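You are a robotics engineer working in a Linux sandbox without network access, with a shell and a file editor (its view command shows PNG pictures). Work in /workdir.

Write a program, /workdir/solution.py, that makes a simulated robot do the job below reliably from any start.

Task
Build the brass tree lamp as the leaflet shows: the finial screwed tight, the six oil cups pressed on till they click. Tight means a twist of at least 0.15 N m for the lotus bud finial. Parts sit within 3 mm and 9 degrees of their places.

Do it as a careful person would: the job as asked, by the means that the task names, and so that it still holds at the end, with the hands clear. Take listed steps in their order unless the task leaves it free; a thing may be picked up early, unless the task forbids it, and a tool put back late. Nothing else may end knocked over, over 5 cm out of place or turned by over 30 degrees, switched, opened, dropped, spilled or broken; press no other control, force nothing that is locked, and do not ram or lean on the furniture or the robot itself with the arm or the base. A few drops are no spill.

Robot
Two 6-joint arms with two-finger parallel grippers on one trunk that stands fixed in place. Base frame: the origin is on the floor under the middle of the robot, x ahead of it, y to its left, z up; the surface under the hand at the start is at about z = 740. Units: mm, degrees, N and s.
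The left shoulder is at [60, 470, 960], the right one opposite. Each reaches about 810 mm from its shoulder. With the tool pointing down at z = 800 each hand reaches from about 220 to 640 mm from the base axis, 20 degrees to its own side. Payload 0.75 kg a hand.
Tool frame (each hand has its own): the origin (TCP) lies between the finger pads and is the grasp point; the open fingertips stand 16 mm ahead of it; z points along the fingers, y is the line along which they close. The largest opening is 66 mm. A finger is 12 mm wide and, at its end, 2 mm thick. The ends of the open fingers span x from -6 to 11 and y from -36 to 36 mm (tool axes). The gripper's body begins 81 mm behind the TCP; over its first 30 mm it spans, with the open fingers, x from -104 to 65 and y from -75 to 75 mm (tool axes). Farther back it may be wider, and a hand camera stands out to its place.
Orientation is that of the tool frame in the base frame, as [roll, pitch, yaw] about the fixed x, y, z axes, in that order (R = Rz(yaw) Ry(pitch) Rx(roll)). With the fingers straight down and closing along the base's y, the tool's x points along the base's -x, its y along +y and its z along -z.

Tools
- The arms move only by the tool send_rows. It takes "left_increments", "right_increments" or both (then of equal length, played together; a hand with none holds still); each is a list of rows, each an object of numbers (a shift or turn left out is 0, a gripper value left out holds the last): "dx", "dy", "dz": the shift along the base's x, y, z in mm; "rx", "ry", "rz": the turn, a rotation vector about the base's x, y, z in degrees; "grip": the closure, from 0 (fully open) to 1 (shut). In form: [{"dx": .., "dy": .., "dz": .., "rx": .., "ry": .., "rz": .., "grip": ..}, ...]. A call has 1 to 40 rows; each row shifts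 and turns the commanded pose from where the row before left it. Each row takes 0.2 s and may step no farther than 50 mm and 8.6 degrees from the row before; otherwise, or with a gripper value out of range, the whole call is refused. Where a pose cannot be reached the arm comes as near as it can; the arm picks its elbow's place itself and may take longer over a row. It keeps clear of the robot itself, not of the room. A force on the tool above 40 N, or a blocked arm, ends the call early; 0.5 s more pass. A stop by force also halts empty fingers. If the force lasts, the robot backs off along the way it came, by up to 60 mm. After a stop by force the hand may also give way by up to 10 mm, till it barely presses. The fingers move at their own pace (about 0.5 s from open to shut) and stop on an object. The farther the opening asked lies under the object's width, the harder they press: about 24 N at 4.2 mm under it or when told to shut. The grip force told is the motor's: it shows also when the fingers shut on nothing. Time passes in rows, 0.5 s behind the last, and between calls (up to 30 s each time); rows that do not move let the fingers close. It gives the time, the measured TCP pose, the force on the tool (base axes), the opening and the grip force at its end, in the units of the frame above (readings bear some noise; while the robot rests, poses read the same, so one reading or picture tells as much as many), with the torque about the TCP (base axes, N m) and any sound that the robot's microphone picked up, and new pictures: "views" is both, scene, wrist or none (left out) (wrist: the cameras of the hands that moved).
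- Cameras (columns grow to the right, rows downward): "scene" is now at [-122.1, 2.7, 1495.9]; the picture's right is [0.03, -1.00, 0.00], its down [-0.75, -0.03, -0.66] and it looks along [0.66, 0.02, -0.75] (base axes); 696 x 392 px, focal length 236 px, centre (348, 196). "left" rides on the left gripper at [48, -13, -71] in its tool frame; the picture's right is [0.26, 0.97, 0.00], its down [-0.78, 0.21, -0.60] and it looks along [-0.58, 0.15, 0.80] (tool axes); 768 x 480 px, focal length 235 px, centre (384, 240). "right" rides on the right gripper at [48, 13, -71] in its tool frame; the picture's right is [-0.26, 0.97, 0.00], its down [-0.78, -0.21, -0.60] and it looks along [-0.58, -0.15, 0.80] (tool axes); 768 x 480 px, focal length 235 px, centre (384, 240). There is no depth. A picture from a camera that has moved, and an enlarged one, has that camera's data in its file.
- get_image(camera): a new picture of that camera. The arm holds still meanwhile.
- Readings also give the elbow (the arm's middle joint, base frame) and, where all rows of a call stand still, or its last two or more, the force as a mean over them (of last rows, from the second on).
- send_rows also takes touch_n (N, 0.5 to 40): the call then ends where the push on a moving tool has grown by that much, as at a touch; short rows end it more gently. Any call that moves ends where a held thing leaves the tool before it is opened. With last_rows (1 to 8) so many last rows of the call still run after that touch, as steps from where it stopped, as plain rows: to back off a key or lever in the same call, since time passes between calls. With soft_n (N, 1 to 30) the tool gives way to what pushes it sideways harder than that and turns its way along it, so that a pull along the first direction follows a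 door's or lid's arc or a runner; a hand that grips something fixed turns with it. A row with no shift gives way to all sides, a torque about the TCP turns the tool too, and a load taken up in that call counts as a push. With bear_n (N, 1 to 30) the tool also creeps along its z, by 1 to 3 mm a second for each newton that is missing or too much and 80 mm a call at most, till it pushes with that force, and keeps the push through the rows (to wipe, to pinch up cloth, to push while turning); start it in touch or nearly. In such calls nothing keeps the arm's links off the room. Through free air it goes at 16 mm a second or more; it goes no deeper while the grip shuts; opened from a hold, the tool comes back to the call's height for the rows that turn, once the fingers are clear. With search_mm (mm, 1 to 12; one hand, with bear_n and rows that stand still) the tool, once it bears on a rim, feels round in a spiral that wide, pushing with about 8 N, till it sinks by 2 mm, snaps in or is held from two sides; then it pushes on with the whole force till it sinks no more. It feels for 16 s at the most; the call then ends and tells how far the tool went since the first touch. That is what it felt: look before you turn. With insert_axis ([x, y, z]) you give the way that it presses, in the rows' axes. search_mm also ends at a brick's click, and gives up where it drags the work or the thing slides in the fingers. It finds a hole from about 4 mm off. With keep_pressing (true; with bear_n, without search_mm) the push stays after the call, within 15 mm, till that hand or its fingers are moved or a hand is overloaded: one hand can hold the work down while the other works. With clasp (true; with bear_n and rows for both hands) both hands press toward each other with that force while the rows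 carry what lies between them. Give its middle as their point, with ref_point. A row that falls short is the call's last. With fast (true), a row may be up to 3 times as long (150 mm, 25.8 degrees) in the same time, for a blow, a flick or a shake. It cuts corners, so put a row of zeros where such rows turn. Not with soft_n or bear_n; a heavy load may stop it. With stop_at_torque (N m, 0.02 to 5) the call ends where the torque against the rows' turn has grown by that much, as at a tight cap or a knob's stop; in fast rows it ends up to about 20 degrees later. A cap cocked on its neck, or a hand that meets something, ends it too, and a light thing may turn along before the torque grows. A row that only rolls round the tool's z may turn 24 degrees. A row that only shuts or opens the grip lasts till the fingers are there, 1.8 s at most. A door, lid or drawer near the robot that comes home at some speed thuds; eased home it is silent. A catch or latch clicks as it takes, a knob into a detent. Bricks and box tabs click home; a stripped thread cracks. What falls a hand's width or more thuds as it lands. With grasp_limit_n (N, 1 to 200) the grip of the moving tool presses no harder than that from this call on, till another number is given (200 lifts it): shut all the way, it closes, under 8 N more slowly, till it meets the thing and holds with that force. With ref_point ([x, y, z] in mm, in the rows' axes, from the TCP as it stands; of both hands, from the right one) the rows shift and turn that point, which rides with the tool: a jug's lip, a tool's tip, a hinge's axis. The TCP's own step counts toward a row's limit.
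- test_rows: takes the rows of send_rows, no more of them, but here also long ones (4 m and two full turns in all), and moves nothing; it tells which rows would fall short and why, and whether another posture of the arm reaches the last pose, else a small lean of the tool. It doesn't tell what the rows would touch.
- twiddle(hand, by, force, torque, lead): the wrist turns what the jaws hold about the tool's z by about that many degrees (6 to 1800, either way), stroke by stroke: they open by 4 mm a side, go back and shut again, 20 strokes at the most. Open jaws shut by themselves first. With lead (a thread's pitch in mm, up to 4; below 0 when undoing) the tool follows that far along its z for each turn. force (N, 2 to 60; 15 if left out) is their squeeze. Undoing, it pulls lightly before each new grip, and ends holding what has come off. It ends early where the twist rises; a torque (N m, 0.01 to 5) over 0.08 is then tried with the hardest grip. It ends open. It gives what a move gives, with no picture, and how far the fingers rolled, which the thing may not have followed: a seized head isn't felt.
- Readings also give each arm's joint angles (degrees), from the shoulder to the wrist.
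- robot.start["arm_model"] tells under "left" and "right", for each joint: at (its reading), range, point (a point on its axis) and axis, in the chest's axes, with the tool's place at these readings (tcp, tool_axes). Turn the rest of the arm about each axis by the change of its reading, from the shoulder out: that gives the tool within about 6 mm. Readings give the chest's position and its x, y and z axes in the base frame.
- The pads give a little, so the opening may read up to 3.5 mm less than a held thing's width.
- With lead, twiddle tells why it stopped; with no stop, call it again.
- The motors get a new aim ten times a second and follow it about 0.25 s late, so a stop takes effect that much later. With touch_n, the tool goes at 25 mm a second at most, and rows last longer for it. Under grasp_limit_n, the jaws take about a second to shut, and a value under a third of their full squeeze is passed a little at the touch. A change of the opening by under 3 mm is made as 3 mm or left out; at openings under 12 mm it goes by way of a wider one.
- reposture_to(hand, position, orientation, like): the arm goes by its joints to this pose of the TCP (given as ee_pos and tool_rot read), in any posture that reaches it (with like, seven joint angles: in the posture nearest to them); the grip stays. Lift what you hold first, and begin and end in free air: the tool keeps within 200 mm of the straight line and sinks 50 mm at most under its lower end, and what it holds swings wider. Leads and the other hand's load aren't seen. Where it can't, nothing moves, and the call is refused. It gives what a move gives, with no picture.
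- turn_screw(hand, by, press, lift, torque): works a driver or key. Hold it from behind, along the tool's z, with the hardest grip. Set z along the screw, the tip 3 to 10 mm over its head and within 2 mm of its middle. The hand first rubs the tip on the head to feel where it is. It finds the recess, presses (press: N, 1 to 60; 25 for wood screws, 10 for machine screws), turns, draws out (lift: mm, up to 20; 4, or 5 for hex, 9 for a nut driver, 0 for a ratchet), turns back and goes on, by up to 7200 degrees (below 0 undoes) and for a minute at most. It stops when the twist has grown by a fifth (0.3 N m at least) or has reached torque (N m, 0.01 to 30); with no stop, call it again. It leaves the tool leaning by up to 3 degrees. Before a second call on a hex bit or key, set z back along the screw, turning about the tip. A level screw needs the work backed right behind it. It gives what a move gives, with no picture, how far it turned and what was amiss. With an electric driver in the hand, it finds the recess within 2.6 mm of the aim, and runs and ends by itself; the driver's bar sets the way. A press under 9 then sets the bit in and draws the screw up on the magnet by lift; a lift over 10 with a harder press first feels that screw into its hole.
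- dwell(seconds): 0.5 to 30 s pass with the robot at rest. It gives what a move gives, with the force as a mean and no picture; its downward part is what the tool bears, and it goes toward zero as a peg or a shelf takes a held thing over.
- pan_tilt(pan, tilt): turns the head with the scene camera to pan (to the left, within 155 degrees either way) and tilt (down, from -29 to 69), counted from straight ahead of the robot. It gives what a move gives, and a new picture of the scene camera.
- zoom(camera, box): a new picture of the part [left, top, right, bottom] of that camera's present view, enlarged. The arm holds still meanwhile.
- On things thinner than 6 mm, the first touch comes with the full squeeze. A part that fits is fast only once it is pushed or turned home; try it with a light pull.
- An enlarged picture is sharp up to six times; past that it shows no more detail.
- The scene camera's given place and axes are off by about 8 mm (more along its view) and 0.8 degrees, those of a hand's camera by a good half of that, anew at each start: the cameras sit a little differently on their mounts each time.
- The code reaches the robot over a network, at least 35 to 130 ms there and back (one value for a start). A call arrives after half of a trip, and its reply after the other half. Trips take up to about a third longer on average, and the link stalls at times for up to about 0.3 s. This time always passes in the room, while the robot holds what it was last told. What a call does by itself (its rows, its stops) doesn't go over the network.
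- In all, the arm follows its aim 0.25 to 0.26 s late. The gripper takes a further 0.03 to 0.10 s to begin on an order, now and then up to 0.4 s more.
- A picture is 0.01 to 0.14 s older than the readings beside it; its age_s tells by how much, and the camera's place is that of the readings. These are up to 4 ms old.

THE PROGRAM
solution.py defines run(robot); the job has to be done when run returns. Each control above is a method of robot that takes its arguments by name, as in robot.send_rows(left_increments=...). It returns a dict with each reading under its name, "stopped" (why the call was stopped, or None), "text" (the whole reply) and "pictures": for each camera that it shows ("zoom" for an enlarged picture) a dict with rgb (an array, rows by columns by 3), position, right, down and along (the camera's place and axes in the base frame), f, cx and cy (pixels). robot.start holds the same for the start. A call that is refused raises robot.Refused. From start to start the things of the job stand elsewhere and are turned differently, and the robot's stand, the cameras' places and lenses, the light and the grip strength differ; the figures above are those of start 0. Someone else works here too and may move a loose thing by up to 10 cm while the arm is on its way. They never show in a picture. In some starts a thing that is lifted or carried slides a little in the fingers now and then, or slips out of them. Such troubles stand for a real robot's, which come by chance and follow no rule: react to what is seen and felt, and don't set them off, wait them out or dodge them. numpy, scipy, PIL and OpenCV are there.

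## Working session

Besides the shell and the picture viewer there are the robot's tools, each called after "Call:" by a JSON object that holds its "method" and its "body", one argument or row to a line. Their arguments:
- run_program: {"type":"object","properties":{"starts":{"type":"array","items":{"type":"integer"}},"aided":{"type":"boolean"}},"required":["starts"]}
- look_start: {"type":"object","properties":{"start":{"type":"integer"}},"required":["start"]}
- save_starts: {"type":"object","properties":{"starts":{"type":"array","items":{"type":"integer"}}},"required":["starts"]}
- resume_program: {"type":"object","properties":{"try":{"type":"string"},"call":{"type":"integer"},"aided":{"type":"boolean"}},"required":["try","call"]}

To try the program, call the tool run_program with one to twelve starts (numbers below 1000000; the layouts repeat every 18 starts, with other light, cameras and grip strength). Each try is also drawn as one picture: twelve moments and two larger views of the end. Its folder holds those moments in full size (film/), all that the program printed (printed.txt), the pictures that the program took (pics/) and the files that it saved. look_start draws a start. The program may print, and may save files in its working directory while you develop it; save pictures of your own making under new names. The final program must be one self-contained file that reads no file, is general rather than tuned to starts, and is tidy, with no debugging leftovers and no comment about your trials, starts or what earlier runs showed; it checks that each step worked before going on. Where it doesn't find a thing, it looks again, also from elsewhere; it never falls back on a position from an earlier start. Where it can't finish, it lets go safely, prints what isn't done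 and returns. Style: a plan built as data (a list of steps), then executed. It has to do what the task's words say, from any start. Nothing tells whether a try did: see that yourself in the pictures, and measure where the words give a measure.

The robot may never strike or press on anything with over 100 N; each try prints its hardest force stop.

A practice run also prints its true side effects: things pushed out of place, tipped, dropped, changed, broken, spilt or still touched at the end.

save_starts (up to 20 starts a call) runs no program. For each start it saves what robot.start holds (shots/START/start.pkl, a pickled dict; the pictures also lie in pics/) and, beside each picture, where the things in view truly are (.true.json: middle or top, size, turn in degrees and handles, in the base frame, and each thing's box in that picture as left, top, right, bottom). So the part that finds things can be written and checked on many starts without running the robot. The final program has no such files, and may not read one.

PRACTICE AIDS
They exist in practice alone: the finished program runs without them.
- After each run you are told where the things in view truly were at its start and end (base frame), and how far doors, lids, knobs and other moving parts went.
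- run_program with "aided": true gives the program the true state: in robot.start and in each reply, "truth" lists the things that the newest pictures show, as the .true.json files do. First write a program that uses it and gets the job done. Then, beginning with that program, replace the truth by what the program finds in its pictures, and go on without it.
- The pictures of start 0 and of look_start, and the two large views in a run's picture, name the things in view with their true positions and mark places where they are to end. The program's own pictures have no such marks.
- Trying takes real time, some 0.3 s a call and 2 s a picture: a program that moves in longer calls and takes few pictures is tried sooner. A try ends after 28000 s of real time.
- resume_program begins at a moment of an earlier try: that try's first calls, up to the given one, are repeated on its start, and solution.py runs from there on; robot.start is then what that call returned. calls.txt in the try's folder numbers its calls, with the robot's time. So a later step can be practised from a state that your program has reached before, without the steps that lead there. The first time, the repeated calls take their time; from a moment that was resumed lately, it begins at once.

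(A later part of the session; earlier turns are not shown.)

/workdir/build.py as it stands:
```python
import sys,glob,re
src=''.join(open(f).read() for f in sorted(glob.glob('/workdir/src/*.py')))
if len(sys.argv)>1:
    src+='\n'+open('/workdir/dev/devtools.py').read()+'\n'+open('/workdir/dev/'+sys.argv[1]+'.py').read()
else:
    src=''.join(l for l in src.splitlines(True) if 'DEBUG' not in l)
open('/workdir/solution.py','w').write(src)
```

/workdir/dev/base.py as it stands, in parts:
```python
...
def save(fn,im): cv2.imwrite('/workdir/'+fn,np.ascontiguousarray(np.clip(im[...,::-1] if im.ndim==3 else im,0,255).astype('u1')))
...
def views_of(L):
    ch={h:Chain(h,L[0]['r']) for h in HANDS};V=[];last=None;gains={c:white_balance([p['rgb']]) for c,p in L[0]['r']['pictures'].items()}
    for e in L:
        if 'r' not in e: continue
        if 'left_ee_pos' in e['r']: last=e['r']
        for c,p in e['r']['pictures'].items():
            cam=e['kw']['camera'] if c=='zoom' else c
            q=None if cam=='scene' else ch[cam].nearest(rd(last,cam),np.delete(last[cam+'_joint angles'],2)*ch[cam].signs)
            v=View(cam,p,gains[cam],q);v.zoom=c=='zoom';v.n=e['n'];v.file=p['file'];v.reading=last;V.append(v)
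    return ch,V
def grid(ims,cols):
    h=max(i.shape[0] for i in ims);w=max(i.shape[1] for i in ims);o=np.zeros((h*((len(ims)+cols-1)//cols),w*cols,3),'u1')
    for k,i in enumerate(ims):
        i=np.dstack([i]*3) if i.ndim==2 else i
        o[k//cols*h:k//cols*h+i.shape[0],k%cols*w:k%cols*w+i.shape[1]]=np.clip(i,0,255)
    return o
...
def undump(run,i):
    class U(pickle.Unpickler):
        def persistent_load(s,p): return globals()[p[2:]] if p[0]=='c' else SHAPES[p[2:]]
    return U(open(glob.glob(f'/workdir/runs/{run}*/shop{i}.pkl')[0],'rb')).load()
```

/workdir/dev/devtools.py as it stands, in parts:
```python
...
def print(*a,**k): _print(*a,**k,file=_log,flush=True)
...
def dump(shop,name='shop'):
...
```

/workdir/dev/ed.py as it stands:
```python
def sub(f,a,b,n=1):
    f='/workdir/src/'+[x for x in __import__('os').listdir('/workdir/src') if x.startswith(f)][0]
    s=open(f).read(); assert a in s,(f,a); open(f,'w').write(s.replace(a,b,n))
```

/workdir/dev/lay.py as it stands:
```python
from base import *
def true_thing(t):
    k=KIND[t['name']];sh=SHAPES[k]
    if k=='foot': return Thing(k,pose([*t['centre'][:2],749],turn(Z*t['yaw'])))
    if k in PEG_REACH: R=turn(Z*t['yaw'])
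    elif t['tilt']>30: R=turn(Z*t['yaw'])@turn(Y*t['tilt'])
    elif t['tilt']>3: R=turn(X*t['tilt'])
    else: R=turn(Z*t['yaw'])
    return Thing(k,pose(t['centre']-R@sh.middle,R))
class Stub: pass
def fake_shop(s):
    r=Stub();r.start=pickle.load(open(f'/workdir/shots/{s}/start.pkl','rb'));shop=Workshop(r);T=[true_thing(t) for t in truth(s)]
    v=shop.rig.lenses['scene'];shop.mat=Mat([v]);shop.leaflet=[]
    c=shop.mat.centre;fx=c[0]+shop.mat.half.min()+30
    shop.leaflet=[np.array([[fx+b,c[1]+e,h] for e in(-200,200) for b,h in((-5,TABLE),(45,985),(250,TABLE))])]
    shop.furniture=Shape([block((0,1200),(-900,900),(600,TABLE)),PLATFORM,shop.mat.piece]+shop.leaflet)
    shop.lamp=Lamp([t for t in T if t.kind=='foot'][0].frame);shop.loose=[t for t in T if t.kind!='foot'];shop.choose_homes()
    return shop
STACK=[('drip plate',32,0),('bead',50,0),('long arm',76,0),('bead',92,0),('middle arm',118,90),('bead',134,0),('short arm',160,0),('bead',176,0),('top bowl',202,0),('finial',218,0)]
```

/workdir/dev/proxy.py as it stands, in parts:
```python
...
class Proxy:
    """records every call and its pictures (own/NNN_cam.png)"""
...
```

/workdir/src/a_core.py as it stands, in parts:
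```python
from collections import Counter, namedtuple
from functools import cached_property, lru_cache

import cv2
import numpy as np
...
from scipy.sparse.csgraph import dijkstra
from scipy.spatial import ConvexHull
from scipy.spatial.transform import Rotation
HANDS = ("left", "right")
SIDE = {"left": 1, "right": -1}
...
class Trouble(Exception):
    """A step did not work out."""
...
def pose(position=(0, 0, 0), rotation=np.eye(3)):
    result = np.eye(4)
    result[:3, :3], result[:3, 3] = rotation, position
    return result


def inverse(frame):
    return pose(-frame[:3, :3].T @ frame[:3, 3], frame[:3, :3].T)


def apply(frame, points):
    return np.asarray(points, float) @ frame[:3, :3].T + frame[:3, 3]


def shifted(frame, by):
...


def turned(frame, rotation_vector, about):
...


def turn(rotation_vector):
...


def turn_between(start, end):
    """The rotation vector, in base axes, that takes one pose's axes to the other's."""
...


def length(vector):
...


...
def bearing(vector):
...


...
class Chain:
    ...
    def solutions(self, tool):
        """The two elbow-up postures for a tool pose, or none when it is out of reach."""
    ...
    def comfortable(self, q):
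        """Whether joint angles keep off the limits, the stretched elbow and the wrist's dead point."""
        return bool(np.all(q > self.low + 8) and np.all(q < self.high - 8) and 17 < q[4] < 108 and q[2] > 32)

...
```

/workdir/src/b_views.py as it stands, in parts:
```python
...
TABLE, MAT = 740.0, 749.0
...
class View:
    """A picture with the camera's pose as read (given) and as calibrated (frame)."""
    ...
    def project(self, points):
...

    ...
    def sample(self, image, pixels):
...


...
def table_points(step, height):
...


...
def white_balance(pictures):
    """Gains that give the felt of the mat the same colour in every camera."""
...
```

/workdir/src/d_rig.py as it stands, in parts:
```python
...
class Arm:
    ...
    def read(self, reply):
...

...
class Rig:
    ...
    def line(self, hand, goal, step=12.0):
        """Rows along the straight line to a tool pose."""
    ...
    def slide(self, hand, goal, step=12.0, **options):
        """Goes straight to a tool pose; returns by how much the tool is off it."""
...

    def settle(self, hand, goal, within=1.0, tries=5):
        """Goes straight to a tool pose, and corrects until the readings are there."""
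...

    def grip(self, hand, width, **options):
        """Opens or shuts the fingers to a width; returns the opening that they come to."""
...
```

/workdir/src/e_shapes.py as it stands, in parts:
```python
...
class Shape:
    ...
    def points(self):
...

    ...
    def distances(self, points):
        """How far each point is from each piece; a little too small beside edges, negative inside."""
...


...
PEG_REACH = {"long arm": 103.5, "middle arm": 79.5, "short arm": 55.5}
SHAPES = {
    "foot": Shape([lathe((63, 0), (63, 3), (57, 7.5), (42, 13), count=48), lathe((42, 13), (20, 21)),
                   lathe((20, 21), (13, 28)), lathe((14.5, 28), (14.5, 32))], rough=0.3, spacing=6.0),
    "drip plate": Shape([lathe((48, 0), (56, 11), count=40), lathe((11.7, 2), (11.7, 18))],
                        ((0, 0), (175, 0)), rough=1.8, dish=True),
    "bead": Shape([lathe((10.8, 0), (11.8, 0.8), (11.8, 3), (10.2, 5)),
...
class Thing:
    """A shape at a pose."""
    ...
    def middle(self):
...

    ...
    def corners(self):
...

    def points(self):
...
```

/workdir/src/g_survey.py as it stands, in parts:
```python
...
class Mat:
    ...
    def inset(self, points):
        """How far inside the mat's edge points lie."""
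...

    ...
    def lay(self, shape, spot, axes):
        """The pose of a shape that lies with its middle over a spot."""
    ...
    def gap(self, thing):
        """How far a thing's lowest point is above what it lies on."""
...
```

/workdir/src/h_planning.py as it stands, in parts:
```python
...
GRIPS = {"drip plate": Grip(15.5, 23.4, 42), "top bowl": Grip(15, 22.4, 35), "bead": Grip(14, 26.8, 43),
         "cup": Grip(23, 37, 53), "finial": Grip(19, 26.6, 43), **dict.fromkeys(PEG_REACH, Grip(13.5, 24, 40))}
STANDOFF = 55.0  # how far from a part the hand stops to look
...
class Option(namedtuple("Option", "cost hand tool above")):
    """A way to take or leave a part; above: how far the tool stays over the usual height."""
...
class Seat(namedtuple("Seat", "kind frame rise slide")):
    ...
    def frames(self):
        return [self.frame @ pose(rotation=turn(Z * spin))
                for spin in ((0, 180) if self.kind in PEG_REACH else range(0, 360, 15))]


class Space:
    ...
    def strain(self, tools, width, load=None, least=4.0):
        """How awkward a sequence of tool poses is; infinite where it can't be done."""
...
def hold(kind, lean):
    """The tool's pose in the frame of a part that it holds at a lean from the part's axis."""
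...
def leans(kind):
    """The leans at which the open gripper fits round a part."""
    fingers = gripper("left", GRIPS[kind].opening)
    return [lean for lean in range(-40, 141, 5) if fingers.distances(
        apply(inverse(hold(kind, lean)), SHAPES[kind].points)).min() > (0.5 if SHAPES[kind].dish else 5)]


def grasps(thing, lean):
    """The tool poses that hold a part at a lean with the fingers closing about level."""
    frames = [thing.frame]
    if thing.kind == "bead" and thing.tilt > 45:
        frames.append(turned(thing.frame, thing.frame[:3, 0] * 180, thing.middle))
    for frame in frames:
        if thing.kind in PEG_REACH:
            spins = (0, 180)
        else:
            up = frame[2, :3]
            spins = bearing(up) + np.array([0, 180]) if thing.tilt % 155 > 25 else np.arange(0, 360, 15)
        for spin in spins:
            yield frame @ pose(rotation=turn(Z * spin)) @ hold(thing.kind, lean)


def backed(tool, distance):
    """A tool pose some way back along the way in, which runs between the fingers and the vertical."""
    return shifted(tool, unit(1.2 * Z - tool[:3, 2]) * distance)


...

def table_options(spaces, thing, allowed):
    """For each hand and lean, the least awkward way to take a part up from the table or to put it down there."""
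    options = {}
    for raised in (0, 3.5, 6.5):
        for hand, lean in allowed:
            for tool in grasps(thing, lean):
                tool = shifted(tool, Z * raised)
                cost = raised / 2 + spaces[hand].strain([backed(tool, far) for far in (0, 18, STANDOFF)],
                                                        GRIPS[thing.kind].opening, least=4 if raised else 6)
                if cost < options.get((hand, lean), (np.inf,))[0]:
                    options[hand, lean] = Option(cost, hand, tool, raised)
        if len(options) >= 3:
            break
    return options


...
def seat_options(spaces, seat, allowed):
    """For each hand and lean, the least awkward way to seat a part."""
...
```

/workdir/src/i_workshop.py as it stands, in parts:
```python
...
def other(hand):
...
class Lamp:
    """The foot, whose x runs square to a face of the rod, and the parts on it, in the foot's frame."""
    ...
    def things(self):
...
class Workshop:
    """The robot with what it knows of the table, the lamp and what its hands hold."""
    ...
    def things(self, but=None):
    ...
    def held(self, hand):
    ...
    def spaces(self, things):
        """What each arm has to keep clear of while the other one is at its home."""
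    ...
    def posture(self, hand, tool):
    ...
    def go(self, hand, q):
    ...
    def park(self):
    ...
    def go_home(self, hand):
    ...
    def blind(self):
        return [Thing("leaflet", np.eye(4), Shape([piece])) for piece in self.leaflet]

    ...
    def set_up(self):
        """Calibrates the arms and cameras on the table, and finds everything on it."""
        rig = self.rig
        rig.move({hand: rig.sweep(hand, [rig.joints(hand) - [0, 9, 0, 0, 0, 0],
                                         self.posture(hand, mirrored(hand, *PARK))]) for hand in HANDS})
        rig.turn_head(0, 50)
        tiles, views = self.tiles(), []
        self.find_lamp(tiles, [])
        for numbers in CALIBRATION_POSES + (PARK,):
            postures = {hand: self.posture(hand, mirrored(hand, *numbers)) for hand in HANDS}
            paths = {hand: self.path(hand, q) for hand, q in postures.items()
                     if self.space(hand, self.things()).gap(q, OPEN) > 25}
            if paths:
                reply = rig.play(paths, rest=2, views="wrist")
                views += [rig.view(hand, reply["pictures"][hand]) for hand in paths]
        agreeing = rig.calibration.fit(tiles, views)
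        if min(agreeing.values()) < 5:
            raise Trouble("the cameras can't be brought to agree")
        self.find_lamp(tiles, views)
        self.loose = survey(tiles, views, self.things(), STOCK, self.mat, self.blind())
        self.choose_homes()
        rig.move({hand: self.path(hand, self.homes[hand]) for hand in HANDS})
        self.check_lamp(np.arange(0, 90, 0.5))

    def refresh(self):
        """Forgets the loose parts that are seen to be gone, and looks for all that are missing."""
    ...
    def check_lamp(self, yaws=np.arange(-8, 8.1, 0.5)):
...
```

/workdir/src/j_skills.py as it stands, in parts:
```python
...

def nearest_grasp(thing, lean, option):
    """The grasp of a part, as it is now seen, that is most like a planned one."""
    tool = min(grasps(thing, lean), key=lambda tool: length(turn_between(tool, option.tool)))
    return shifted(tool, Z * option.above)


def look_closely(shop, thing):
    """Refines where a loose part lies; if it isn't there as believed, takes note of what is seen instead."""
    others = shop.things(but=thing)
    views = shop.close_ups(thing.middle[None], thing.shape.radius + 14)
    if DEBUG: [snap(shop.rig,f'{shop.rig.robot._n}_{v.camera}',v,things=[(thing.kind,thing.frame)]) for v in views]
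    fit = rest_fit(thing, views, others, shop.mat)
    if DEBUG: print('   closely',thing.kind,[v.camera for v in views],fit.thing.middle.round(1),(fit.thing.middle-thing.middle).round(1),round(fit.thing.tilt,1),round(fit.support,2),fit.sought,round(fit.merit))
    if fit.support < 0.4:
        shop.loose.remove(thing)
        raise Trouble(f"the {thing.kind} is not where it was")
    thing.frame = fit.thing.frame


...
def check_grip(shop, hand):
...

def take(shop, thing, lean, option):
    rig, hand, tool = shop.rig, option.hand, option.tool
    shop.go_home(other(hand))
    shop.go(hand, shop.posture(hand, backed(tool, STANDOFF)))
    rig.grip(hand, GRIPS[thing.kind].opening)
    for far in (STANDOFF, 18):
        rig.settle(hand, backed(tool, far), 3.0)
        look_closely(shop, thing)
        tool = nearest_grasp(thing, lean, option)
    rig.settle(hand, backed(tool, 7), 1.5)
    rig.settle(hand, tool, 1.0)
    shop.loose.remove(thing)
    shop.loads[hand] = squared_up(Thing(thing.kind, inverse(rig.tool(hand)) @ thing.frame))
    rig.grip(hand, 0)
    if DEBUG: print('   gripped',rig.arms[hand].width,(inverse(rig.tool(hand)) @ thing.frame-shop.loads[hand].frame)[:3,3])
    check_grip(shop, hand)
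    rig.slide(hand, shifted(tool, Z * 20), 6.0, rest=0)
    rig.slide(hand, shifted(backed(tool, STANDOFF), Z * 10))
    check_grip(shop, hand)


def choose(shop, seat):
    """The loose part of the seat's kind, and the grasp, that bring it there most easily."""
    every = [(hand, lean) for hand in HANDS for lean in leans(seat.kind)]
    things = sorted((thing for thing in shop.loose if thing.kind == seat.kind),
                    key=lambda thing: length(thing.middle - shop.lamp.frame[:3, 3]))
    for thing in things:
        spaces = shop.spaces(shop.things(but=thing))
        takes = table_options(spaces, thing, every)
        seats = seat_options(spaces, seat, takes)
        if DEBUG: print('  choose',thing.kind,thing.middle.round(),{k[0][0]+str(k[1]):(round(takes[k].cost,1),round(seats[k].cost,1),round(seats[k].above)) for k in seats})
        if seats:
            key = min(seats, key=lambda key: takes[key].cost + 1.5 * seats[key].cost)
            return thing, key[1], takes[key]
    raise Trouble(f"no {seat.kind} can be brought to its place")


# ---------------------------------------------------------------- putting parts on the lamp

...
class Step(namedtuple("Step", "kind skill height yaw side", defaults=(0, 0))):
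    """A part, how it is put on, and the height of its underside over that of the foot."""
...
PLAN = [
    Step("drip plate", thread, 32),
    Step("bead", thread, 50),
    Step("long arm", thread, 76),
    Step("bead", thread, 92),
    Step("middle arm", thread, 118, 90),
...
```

```bash
cd /workdir/dev && cat > t25.py <<'E'
from lay import *
s=int(sys.argv[1]);shop=fake_shop(s);shop.loose=[];f0=shop.lamp.frame
yaw=max((0,90),key=lambda y:abs((f0@pose(rotation=turn(Z*y)))[1,0]))
shop.lamp=Lamp(f0@pose(rotation=turn(Z*(yaw+float(sys.argv[2])))))
shop.lamp.parts+=[Thing(k,pose(Z*h,turn(Z*y))) for k,h,y in STACK]
loc=max((pose(Z*134+sd*79.5*Y) for sd in(1,-1)),key=lambda l:(shop.lamp.frame@l)[0,3]);c=(shop.lamp.frame@loc)[:3,3];print(c,shop.leaflet[0][0])
sp=shop.spaces(shop.things())
for h in HANDS[:1] if c[1]>-10 else HANDS[1:]:
  print(h,'az',np.arange(45,125,5))
  for lean in range(30,121,10):
    row=[]
    for az in np.arange(45,125,5)*-SIDE[h]:
      t=pose(c,turn(Z*az))@hold('cup',lean);g=[]
      for dz in (0,23):
        S=sp[h].chain.solutions(shifted(t,Z*dz))
        if S: g.append((sp[h].gap(S[0],45),sp[h].chain.comfortable(S[0]),S[0]))
      row.append('   . ' if len(g)<2 else '%4.0f'%min(g[0][0],g[1][0])+(' ' if g[0][1] and g[1][1] else '*'))
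    print('%4d'%lean,''.join(row))
E
python3 t25.py 17 0; python3 t25.py 2 0; python3 t25.py 17 20
```

```text
[609.5 -35.  883. ] [ 689.39 -232.51  740.  ]
right az [ 45  50  55  60  65  70  75  80  85  90  95 100 105 110 115 120]
  30    .    .    .    .    .    .    .    .    .    .    .    .    .    .    .    . 
  40  -16  -15  -16  -13  -12*   .    .    .    .    .    .    .    .    .    .    . 
  50  -16  -15  -16  -13  -12   -9   -7   -5*   .    .    .    .    .    .    .    . 
  60  -16* -16* -15  -13  -11   -8   -5   -1    1*   .    .    .    .    .    .    . 
  70  -16* -16* -16  -16  -12  -10   -7   -1    4*   7*   .    .    .    .    .    . 
  80  -16  -16  -16  -16  -16  -12   -7   -1    5*  11*   .    .    .    .    .    . 
  90  -16* -16  -16  -15  -15  -10   -5    1*   7*  14*   .    .    .    .    .    . 
 100  -16* -16  -16  -16  -15  -10*  -5*   1*   7*  10*   .    .    .    .    .    . 
 110  -13* -12* -12* -11*  -7*  -6*   0*   3*   5*   .    .    .    .    .    .    . 
 120  -23* -29* -30* -23* -12*  -5*  -4*  -3*   .    .    .    .    .    .    .    . 
[559.5  15.  883. ] [ 660.36 -167.84  740.  ]
left az [ 45  50  55  60  65  70  75  80  85  90  95 100 105 110 115 120]
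  30  -15  -16  -16* -15* -15*   .    .    .    .    .    .    .    .    .    .    . 
  40  -16  -16  -15  -13  -12  -10   -8   -5   -3*   .    .    .    .    .    .    . 
  50  -15  -15  -16  -13  -12  -10   -7   -5   -2    2    4*   .    .    .    .    . 
  60  -16* -16* -16* -13  -12   -8   -4   -0    3    6    9   11*   .    .    .    . 
  70  -16* -16* -16  -16  -12  -10   -7   -1    4    7   11   14*   .    .    .    . 
  80  -16* -16  -16  -16  -16  -12   -7   -1    5    9   13*  16*   .    .    .    . 
  90  -16* -16* -16  -15  -15  -10   -5    1    7   14   15*  15*   .    .    .    . 
 100  -16* -16* -16  -16  -15  -10   -5    1    7*  10*  11*  14*   .    .    .    . 
 110  -13* -12* -12* -11   -7   -6*   0*   3*   5*   2*   2*   .    .    .    .    . 
 120  -23* -29* -30* -23* -12*  -5*  -4*  -3*  -3*   0*   3*   .    .    .    .    . 
[604.71  -7.81 883.  ] [ 689.39 -232.51  740.  ]
left az [ 45  50  55  60  65  70  75  80  85  90  95 100 105 110 115 120]
  30    .    .    .    .    .    .    .    .    .    .    .    .    .    .    .    . 
  40    .    .    .    .    .    .    .    .    .    .    .    .    .    .    .    . 
  50  -12  -10   -7   -5   -2    2*   .    .    .    .    .    .    .    .    .    . 
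  60  -12*  -8*  -4   -0    3    6    9   11*   .    .    .    .    .    .    .    . 
  70  -12* -10*  -7   -1    4    7   11   14*  14*   .    .    .    .    .    .    . 
  80  -16* -12   -7   -1    5    9   13   16*  16*   .    .    .    .    .    .    . 
  90  -15* -10   -5    1    7   13   15*  15*  15*   .    .    .    .    .    .    . 
 100  -15* -10*  -5    1    7*  10*  11*  14*  14*   .    .    .    .    .    .    . 
 110   -7*  -6*   0*   3*   5*   2*   2*  10*   .    .    .    .    .    .    .    . 
 120  -12*  -5*  -4*  -3*  -3*   0*   3*   .    .    .    .    .    .    .    .    . 
```

```bash
cd /workdir/dev && python3 - <<'E'
from ed import sub
sub('a','17 < q[4] < 108 and q[2] > 32)','17 < q[4] < 108 and q[2] > 16)')
sub('a','from scipy.spatial import ConvexHull','from scipy.spatial import ConvexHull, KDTree')
sub('h','''        return [self.frame @ pose(rotation=turn(Z * spin))
                for spin in ((0, 180) if self.kind in PEG_REACH else range(0, 360, 15))]''','''        spins = (0, 180) if self.kind in PEG_REACH else range(0, 360, 5 if self.kind == "cup" else 15)
        return [self.frame @ pose(rotation=turn(Z * spin)) for spin in spins]''')
s=open('/workdir/src/j_skills.py').read()
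a=s.index('def choose(shop, seat):');b=s.index('# ---------------------------------------------------------------- putting parts on the lamp')
s=s[:a]+'''def free_places(shop, kind, rest, others, hands):
    """Poses in which a part can be left on the mat; those with room round them and in easy reach come first."""
    mat, shape = shop.mat, SHAPES[kind]
    taken = KDTree(np.concatenate([thing.points() for thing in others])[:, :2])
    yaws = range(0, 180, 20) if kind in PEG_REACH else range(0, 360, 30) if rest else [0]
    spots = table_points(15.0, MAT).reshape(-1, 3)
    spots = spots[(mat.inset(spots) > 30) & (taken.query(spots[:, :2])[0] > 45)]
    reach = np.max([np.linalg.norm((spots - shop.rig.arms[hand].chain.shoulder)[:, :2], axis=1) for hand in hands], axis=0)
    places = []
    for yaw in yaws:
        axes = turn(Z * yaw) @ turn(Y * rest)
        flat = ((shape.corners - shape.middle) @ axes.T)[:, :2]
        outlines = spots[:, None, :2] + flat[np.unique((flat / 8).round(), axis=0, return_index=True)[1]]
        room = np.minimum(taken.query(outlines)[0].min(axis=1), 3 * mat.inset(outlines).min(axis=1))
        merit = np.minimum(room, 60) - np.maximum(np.abs(reach - 480) - 60, 0) / 4
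        places += [(worth, yaw, spot, axes) for worth, gap, spot in zip(merit, room, spots) if gap > 14]
    given = []
    for _, yaw, spot, axes in sorted(places, key=lambda place: -place[0]):
        if all(yaw != other_yaw or length(spot - other_spot) > 50 for other_yaw, other_spot in given):
            given.append((yaw, spot))
            yield Thing(kind, mat.lay(shape, spot, axes))


def best_few(options):
    """Keys of each hand's least awkward options, at leans that differ."""
    keys = []
    for hand, lean in sorted(options, key=options.get):
        others = [other_lean for other_hand, other_lean in keys if other_hand == hand]
        if len(others) < 4 and all(abs(lean - other_lean) >= 15 for other_lean in others):
            keys.append((hand, lean))
    return keys


def relay(shop, spaces, thing, rest, takes, goals):
    """A way to put a part down so that it can be taken up again with one of the goals' grasps."""
    takes = {(hand, lean): option for (hand, lean), option in takes.items() if abs(abs(lean) - rest) < 65}
    firsts, seconds, found = best_few(takes), best_few(goals), []
    hands = {hand for hand, _ in firsts[:1] + seconds[:1]}
    places = free_places(shop, thing.kind, rest, shop.things(but=thing), hands) if firsts and seconds else []
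    for place in islice(places, 90):
        gets = table_options(spaces, place, seconds, [0])
        puts = table_options(spaces, place, firsts, [0]) if gets else {}
        onward = min([gets[key].cost + goals[key].cost for key in gets], default=0)
        found += [min(Fetch(takes[key].cost + puts[key].cost + onward, thing, key[1], takes[key], place)
                      for key in puts)] if puts else []
        if len(found) == 5:
            break
    return min(found, default=None)


def choose(shop, seat):
    """Which loose part of the seat's kind to take, how, and where to put it down if it has to be taken anew."""
    every = [(hand, lean) for hand in HANDS for lean in leans(seat.kind)]
    seats = seat_options(shop.spaces(shop.things(but=None, kinds_left_out=seat.kind)), seat, every)
    candidates = []
    for thing in sorted((thing for thing in shop.loose if thing.kind == seat.kind),
                        key=lambda thing: length(thing.middle - seat.frame[:3, 3])):
        spaces = shop.spaces(shop.things(but=thing))
        takes = table_options(spaces, thing, seats)
        if DEBUG: print('  choose',thing.kind,thing.middle.round(),{k[0][0]+str(k[1]):(round(takes[k].cost,1),round(seats[k].cost,1),round(seats[k].above)) for k in takes})
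        if takes:
            return min(Fetch(takes[key].cost + 1.5 * seats[key].cost, thing, key[1], takes[key], None) for key in takes)
        candidates.append((thing, spaces))
    upright = {key: Option(abs(key[1]) / 30, key[0], None, 0) for key in every if 30 <= key[1] <= 60}
    for thing, spaces in candidates:
        takes = table_options(spaces, thing, every)
        lying = SHAPES[thing.kind].rests[1][0]
        for rest, goals in [(0, seats)] + [(lying, seats), (lying, upright)] * (thing.tilt > 45):
            fetch = relay(shop, spaces, thing, rest, takes, goals)
            if fetch:
                if DEBUG: print('  relay',thing.kind,thing.middle.round(),fetch.take.hand,fetch.lean,round(fetch.cost,1),fetch.via.middle.round(),round(fetch.via.tilt),round(bearing(fetch.via.frame[:3,0])))
                return fetch
    raise Trouble(f"no {seat.kind} can be brought to its place")


def put_down(shop, hand, places):
    """Leaves the held part at the first of some places that the hand can get to."""
    rig, load = shop.rig, shop.loads[hand]
    space, opening = shop.space(hand, shop.things()), GRIPS[load.kind].opening
    for place in places:
        option = min(Option(space.strain([backed(tool, far) for far in (0, 18, STANDOFF)], opening, least=3), hand, tool, 0)
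                     for tool in (frame @ inverse(load.frame) for frame in alike(place)))
        if option.cost < np.inf:
            break
    else:
        raise Trouble(f"there is no place to put the {load.kind} down")
    shop.go(hand, shop.posture(hand, shifted(backed(option.tool, STANDOFF), Z * 5)))
    rig.slide(hand, shifted(option.tool, Z * 20))
    rig.settle(hand, shifted(option.tool, Z * 6), 2.0)
    check_grip(shop, hand)
    rig.slide(hand, shifted(option.tool, -Z), 3.0, touching=True, rest=2)
    shop.loose.append(Thing(load.kind, shop.mat.lay(load.shape, shop.held(hand).middle, place.frame[:3, :3])))
    shop.loads[hand] = None
    rig.grip(hand, opening)
    rig.slide(hand, backed(option.tool, STANDOFF))


'''+s[b:]
s=s.replace('shop.things(but=None, kinds_left_out=seat.kind)','shop.lamp.things()')
s=s.replace('''def nearest_grasp(''','''class Fetch(namedtuple("Fetch", "cost thing lean take via")):
    """How a part is taken; via: where it is put down to be taken anew, or None."""

    def __lt__(self, other):
        return self.cost < other.cost


def nearest_grasp(''')
open('/workdir/src/j_skills.py','w').write(s)
sub('a','from functools import cached_property, lru_cache\n','from functools import cached_property, lru_cache\nfrom itertools import islice\n')
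s=open('/workdir/src/h_planning.py').read()
a=s.index('def grasps(thing, lean):');b=s.index('def backed(')
s=s[:a]+'''def alike(thing):
    """The poses of a part that look the same as its own."""
    frames = [thing.frame]
    if thing.kind == "bead" and thing.tilt > 45:
        frames.append(turned(thing.frame, thing.frame[:3, 0] * 180, thing.middle))
    for frame in frames:
        if thing.kind in PEG_REACH:
            spins = (0, 180)
        else:
            spins = bearing(frame[2, :3]) + np.array([0, 180]) if thing.tilt % 155 > 25 else np.arange(0, 360, 15)
        for spin in spins:
            yield frame @ pose(rotation=turn(Z * spin))


def grasps(thing, lean):
    """The tool poses that hold a part at a lean with the fingers closing about level."""
    return [frame @ hold(thing.kind, lean) for frame in alike(thing)]


'''+s[b:]
s=s.replace('def table_options(spaces, thing, allowed):','def table_options(spaces, thing, allowed, heights=(0, 3.5, 6.5)):').replace('for raised in (0, 3.5, 6.5):','for raised in heights:')
open('/workdir/src/h_planning.py','w').write(s)
E
cat > t7.py <<'E'
from lay import *
DEBUG=0
for s in map(int,sys.argv[1:]):
  t0=time.time();shop=fake_shop(s);f0=shop.lamp.frame
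  yaw=max((0,90),key=lambda y:abs((f0@pose(rotation=turn(Z*y)))[1,0]));shop.lamp.frame=f0@pose(rotation=turn(Z*yaw));out=[]
  for k,h,y in STACK[:-1]:
    seat=Step(k,None,h,y).seat(shop.lamp);o=k.split()[0][:2]+':'
    try:
      for i in range(4):
        f=choose(shop,seat);shop.loose.remove(f.thing);o+=f'{f.take.hand[0]}{f.lean}'+('^' if f.take.above else '')+'(%.0f)'%f.cost
        if f.via is None: break
        shop.loose.append(f.via);o+='>'
    except Trouble as e: o+='FAIL'
    out.append(o);shop.lamp.parts.append(Thing(k,pose(Z*h,turn(Z*y))))
  print(s,'%.0fs'%(time.time()-t0),' '.join(out),flush=True)
E
(python3 t7.py 0 1 2 3 4 5 6 7 8 > a.txt 2>&1 & python3 t7.py 9 10 11 12 13 14 15 16 17 > b.txt 2>&1; wait); cat a.txt b.txt
```

```text
0 70s dr:r60(6) be:l55(6) lo:l45(6) be:l40(5) mi:l-40(5) be:l-40(4) sh:FAIL be:l0(4) to:r5(6)>l5(5)
1 29s dr:r55(5) be:r55(5) lo:l45(6) be:l40(5) mi:l35(6) be:l-40(5) sh:l60(6) be:l-40(5) to:r-5(7)>l25(5)
2 32s dr:r55(5) be:l55(5) lo:l45(6) be:l40(5) mi:l-40(5) be:l-40(5) sh:l30(6) be:l-40(5) to:r35(6)
3 34s dr:r55(5) be:l55(6) lo:l45(6) be:l40(5) mi:l25(5) be:l-40(4) sh:l20(5) be:l45(4) to:r35(6)
4 32s dr:r55(5) be:l55(5) lo:l45(6) be:l40(5) mi:l35(5) be:l-40(5) sh:l25(5) be:l-40(5) to:r35(6)
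5 21s dr:r55(5) be:l55(5) lo:l0(7)>r45(5) be:l40(5) mi:l35(5) be:l35(5) sh:l5(8)>r40(5) be:l35(6) to:r35(6)
6 34s dr:r55(5) be:r55(6) lo:l0(7)>r45(5) be:l40(5) mi:l0(7)>r30(5) be:l40(5) sh:l55(6) be:l50(5) to:r10(5)
7 47s dr:r55(5) be:l55(6) lo:l45(7) be:l40(5) mi:l-40^(7) be:l-40(4) sh:l0(4) be:l-10(4) to:r35(6)
8 34s dr:r55(5) be:l55(5) lo:l45(5) be:l40(5) mi:l35(5) be:l-40(4) sh:l30(6) be:l-40(5) to:r35(6)
9 64s dr:r55(5) be:r-40(7) lo:r45(6) be:r40(5) mi:l0^(9)>r30(5) be:l45(5) sh:l60(6) be:l60(5) to:r5(4)
10 32s dr:r55(5) be:r55(5) lo:l-40(8)>r40(6) be:l40(5) mi:l35(5) be:l35(5) sh:FAIL be:l35(6) to:r20(5)
11 34s dr:r55(5) be:r40(7) lo:l45(6) be:r45(5) mi:l30(5) be:l-40(5) sh:l25(5) be:l-40(5) to:r35(5)
12 35s dr:r55(5) be:l55(5) lo:l0(8)>r45(6) be:r40(5) mi:l0^(9)>r30(5) be:r35(5) sh:l55(6) be:l55(5) to:r10(5)
13 49s dr:r55(5) be:l55(6) lo:l40(7) be:l40(5) mi:l25(6) be:l-40(4) sh:l10(4) be:l5(4) to:r0(6)>l10(5)
14 38s dr:r55(5) be:r55(5) lo:r45(6) be:r40(5) mi:l10(7)>r30(5) be:r35(5) sh:l25(8)>r5(4) be:l65(7) to:r0(5)
15 23s dr:r55(5) be:r55(5) lo:r45(6) be:l40(5) mi:l50(6) be:l35(5) sh:l45^(8) be:l50(5) to:r35(6)
16 44s dr:r55(5) be:l55(5) lo:l45(6) be:l40(5) mi:l30(5) be:l15(4) sh:l15(5) be:l10(4) to:r20(5)
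17 21s dr:r55(5) be:l55(5) lo:l0(8)>r45(5) be:l45(5) mi:l0(7)>r40(5) be:l45(5) sh:FAIL be:l60(6) to:r35(6)
```

```bash
cd /workdir/dev && cat > t26.py <<'E'
from lay import *
for s in (0,10,17):
  shop=fake_shop(s);shop.loose=[t for t in shop.loose if t.kind in('short arm','cup','finial','top bowl')]
  t=[t for t in shop.loose if t.kind=='short arm'][0];print(s,t.middle,bearing(t.frame[:3,0]),shop.mat.inset(t.corners()).min(),shop.leaflet[0][0],[ (x.kind,x.middle.round()) for x in shop.loose if length(x.middle-t.middle)<130],shop.lamp.frame[:2,3])
  sp=shop.spaces(shop.things(but=t))
  for h in HANDS:
    for lean in range(-40,70,10):
      o=[]
      for g in grasps(t,lean):
        S=[sp[h].chain.solutions(backed(g,f)) for f in (0,55)]
        if S[0] and S[1]: o.append(f'{S[0][0].round()} {[sp[h].chain.comfortable(x[0]) for x in S]} gap {sp[h].gap(S[0][0],40):.0f} {sp[h].gap(S[1][0],40):.0f}')
      if o: print('  ',h,lean,*o)
E
python3 t26.py | cut -c1-220
```

```text
0 [558. 112. 761.] 92.0 18.954311100649733 [616.83 -54.   740.  ] [('short arm', array([558., 112., 761.]))] [463. 141.]
   left -40 [-24.  57.  64. -49.  50. -87.] [True, True] gap 4 15
   left -30 [ -27.   57.   59.  -33.   53. -101.] [True, True] gap 6 13
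   left -20 [ -30.   60.   50.  -20.   60. -114.] [True, True] gap 8 13
   left -10 [ -33.   65.   37.   -9.   72. -122.] [False, True] gap 8 13
   left 10 [-33.  67.  34.  -9.  73.  57.] [False, True] gap 8 13
   left 20 [-30.  61.  48. -19.  61.  66.] [True, True] gap 7 13
   left 30 [-27.  58.  57. -33.  54.  78.] [True, True] gap 6 13
   left 40 [-25.  57.  63. -48.  51.  92.] [True, True] gap 5 16
   left 50 [-22.  58.  67. -64.  51. 106.] [True, True] gap 2 13
   left 60 [-20.  60.  69. -77.  55. 119.] [True, True] gap -0 11
10 [560. 235. 761.] 0.0 48.54678017277695 [ 700.46 -233.43  740.  ] [('short arm', array([560., 235., 761.]))] [473. -44.]
   left -40 [-33.  41.  99.  77.  21.  77.] [True, True] gap 9 35
   left -30 [-31.  41.  93.  38.  25. 117.] [True, True] gap 8 35
   left -20 [-29.  43.  84.  16.  36. 139.] [True, True] gap 8 35
   left -10 [-24.  64.  39.  -4.  86. -23.] [False, False] gap 8 35 [-27.  47.  74.   6.  50. 150.] [True, True] gap 8 35
   left 0 [-25.  54.  59.   0.  67. -25.] [True, True] gap 9 35 [-25.  53.  61.   0.  66. 155.] [True, True] gap 9 35
   left 10 [-27.  48.  72.   6.  51. -30.] [True, True] gap 8 35 [-24.  62.  43.  -4.  84. 157.] [False, True] gap 8 35
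   left 20 [-29.  44.  83.  16.  37. -40.] [True, True] gap 7 35
   left 30 [-30.  41.  91.  36.  25. -61.] [True, True] gap 7 35
   left 40 [ -32.   41.   98.   75.   21. -100.] [True, True] gap 7 35
   left 50 [ -34.   42.  103.  109.   27. -135.] [True, True] gap 8 35
   left 60 [ -36.   45.  106.  126.   39. -153.] [True, True] gap 8 35
17 [644. -44. 761.] -92.0 8.004234484992395 [ 689.39 -232.51  740.  ] [('short arm', array([644., -44., 761.]))] [530. -35.]
```

```bash
cd /workdir/dev && cat > t27.py <<'E'
from base import *
ims=[]
for s in range(18):
    st=pickle.load(open(f'/workdir/shots/{s}/start.pkl','rb'));p=st['pictures']['scene'];v=View('scene',p,white_balance([p['rgb']]))
    g=np.mgrid[950:150:-4,760:-760:-4].transpose(1,2,0);P=np.dstack([g,np.full(g.shape[:2],740.)])
    im=np.ascontiguousarray(v.sample(v.rgb,v.project(P)));im=np.clip((im/255)**.7*255,0,255).astype('u1')
    for x in (250,800): cv2.line(im,(0,(950-x)//4),(380,(950-x)//4),(255,0,255))
    cv2.putText(im,str(s),(5,15),0,.5,(255,255,0));ims.append(im)
save('m.png',grid(ims,4))
E
python3 t27.py
```

```text
(no output)
```

View /workdir/m.png

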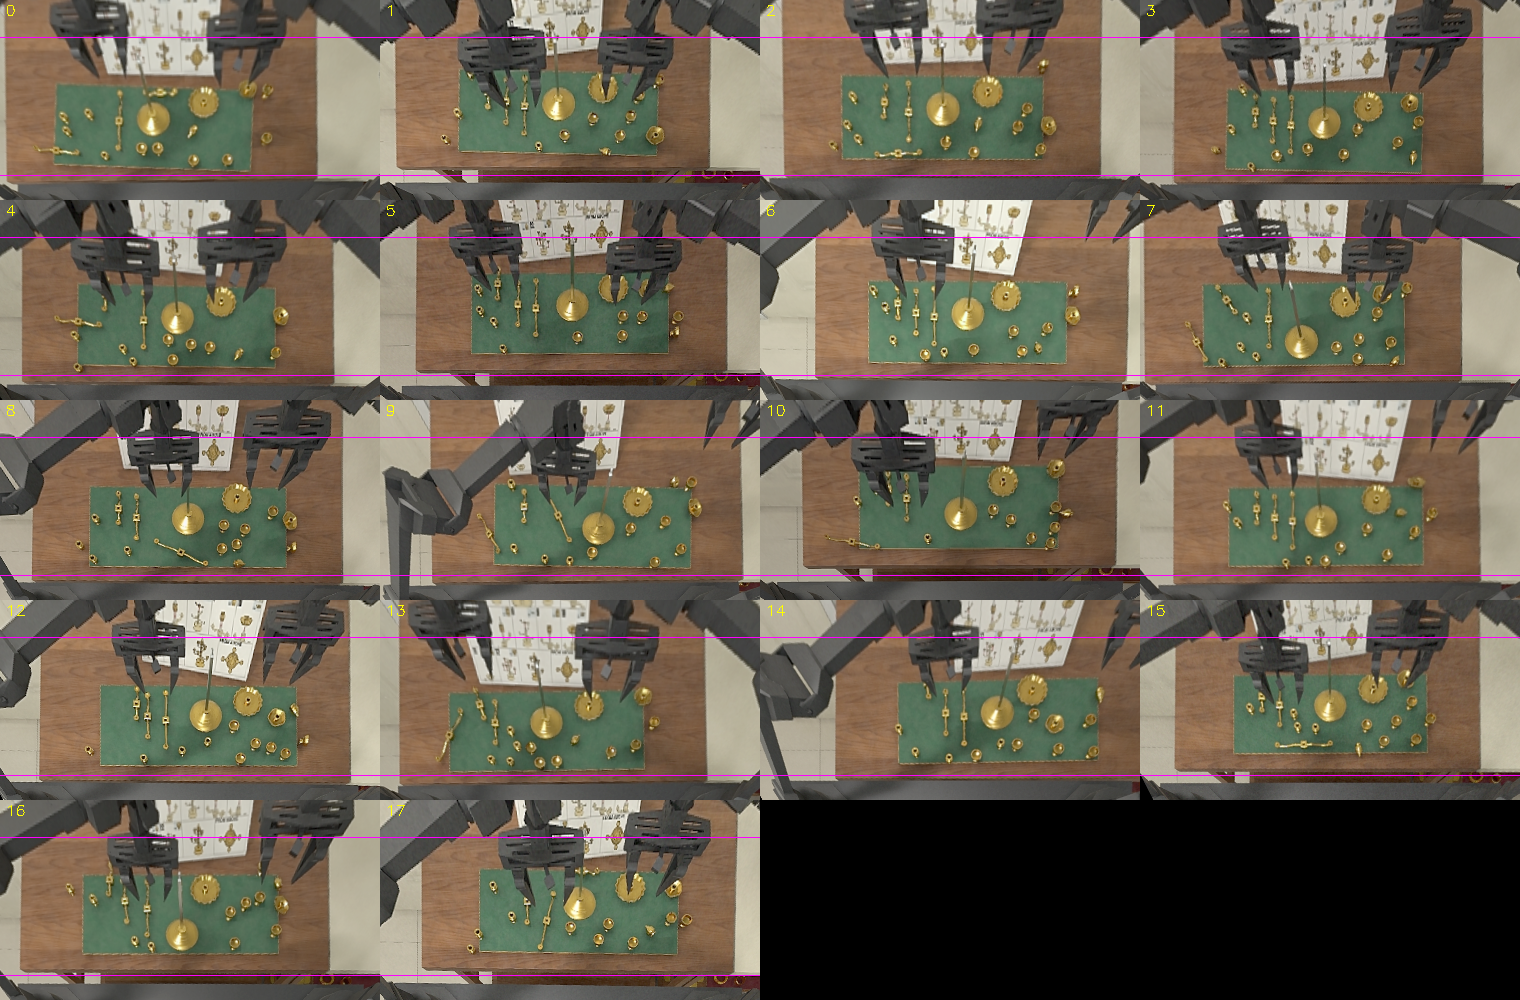

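```bash
cd /workdir/dev && python3 - <<'E'
from ed import sub
s=open('/workdir/src/j_skills.py').read()
a=s.index('def nearest_grasp(');b=s.index('def look_closely')
s=s[:a]+'''def following(tool, old, new):
    """A tool pose, moved along with a part; a round part's spin doesn't count."""
    rotation = turn_between(old.frame, new.frame) if old.kind in PEG_REACH \\
        else np.degrees(np.cross(old.frame[:3, 2], new.frame[:3, 2]))
    return shifted(turned(tool, rotation, old.middle), new.middle - old.middle)


'''+s[b:]
s=s.replace('''def take(shop, thing, lean, option):
    rig, hand, tool = shop.rig, option.hand, option.tool
''','''def take(shop, thing, option):
    rig, hand, tool, believed = shop.rig, option.hand, option.tool, Thing(thing.kind, thing.frame)
''').replace('tool = nearest_grasp(thing, lean, option)','tool = following(option.tool, believed, thing)')
s=s.replace('"cost thing lean take via"','"cost thing take via"').replace('thing, key[1], takes[key]','thing, takes[key]').replace('fetch.take.hand,fetch.lean,','fetch.take.hand,')
s=s.replace('''        room = np.minimum(taken.query(outlines)[0].min(axis=1), 3 * mat.inset(outlines).min(axis=1))
''','''        room = np.minimum(taken.query(outlines)[0].min(axis=1), 3 * (mat.inset(outlines).min(axis=1) + overhang))
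''').replace('''    places = []
    for yaw in yaws:''','''    places, overhang = [], 0.7 * PEG_REACH.get(kind, 0)
    for yaw in yaws:''').replace('''    taken = KDTree(np.concatenate([thing.points() for thing in others])[:, :2])''','''    taken = KDTree(np.concatenate([thing.points() for thing in others + shop.blind()])[:, :2])''')
open('/workdir/src/j_skills.py','w').write(s)
sub('i','Shape([piece])) for piece in self.leaflet]','Shape([piece], spacing=15.0)) for piece in self.leaflet]')
sub('i','self.check_lamp(np.arange(0, 90, 0.5))','self.check_lamp(np.arange(45, 135, 0.5))')
sub('h','''    return [lean for lean in range(-40, 141, 5) if fingers.distances(
        apply(inverse(hold(kind, lean)), SHAPES[kind].points)).min() > (0.5 if SHAPES[kind].dish else 5)]''','''    fitting = [lean for lean in range(-40, 141, 5) if fingers.distances(
        apply(inverse(hold(kind, lean)), SHAPES[kind].points)).min() > (0.5 if SHAPES[kind].dish else 5)]
    return [lean for lean in fitting if lean % 10 == 0 or lean + 5 not in fitting or lean - 5 not in fitting]''')
E
sed -i 's/o+=f.{f.take.hand\[0\]}{f.lean}.+/o+=f"{f.take.hand[0]}{angle(-f.take.tool[:3,2],f.thing.frame[:3,2]):.0f}"+/' t7.py
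cat > exp7.py <<'E'
def run(robot):
    rs=open('/workdir/dev/resume.txt').read().split()
    if rs:
        shop=undump(f'/workdir/runs/{rs[0]}/shop{rs[1]}.pkl');shop.rig.robot=Proxy(robot);first=int(rs[1]);shop.rig.robot._n=shop.n
    else:
        shop=Workshop(Proxy(robot));shop.set_up();first=0
        pickle.dump((shop.rig.calibration.joints,shop.rig.calibration.mounts),open('cal.pkl','wb'))
    for i,step in list(enumerate(PLAN))[first:]:
        shop.n=shop.rig.robot._n;dump(shop,f'shop{i}');print('STEP',i,step.kind,'call',shop.rig.robot._n,'cpu',round(time.process_time()))
        for attempt in range(5):
            try:
                shop.refresh();f=choose(shop,step.seat(shop.lamp));h=f.take.hand
                take(shop,f.thing,f.take)
                if f.via: put_down(shop,h,[f.via]);shop.go_home(h);continue
                step.skill(shop,h,step);shop.go_home(h);break
            except Trouble as t:
                print('TROUBLE',t)
                if any(shop.loads.values()): return
                shop.park()
        else: return
    shop.n=shop.rig.robot._n;dump(shop,f'shop{i+1}');print('END call',shop.rig.robot._n)
E
python3 t7.py 10 5; cd ..; echo -n > dev/resume.txt; python3 build.py exp7
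```

```text
10 12s dr:r60(5) be:l60(5) lo:l40(7)>r40(6) be:l40(5) mi:l40(5) be:l40(5) sh:l40(8)>r40(5) be:l60(6) to:r20(5)
5 8s dr:r60(5) be:l60(5) lo:l0(7)>r45(5) be:l40(5) mi:l40(5) be:l40(5) sh:l0(7)>r40(5) be:l60(6) to:r35(6)
```

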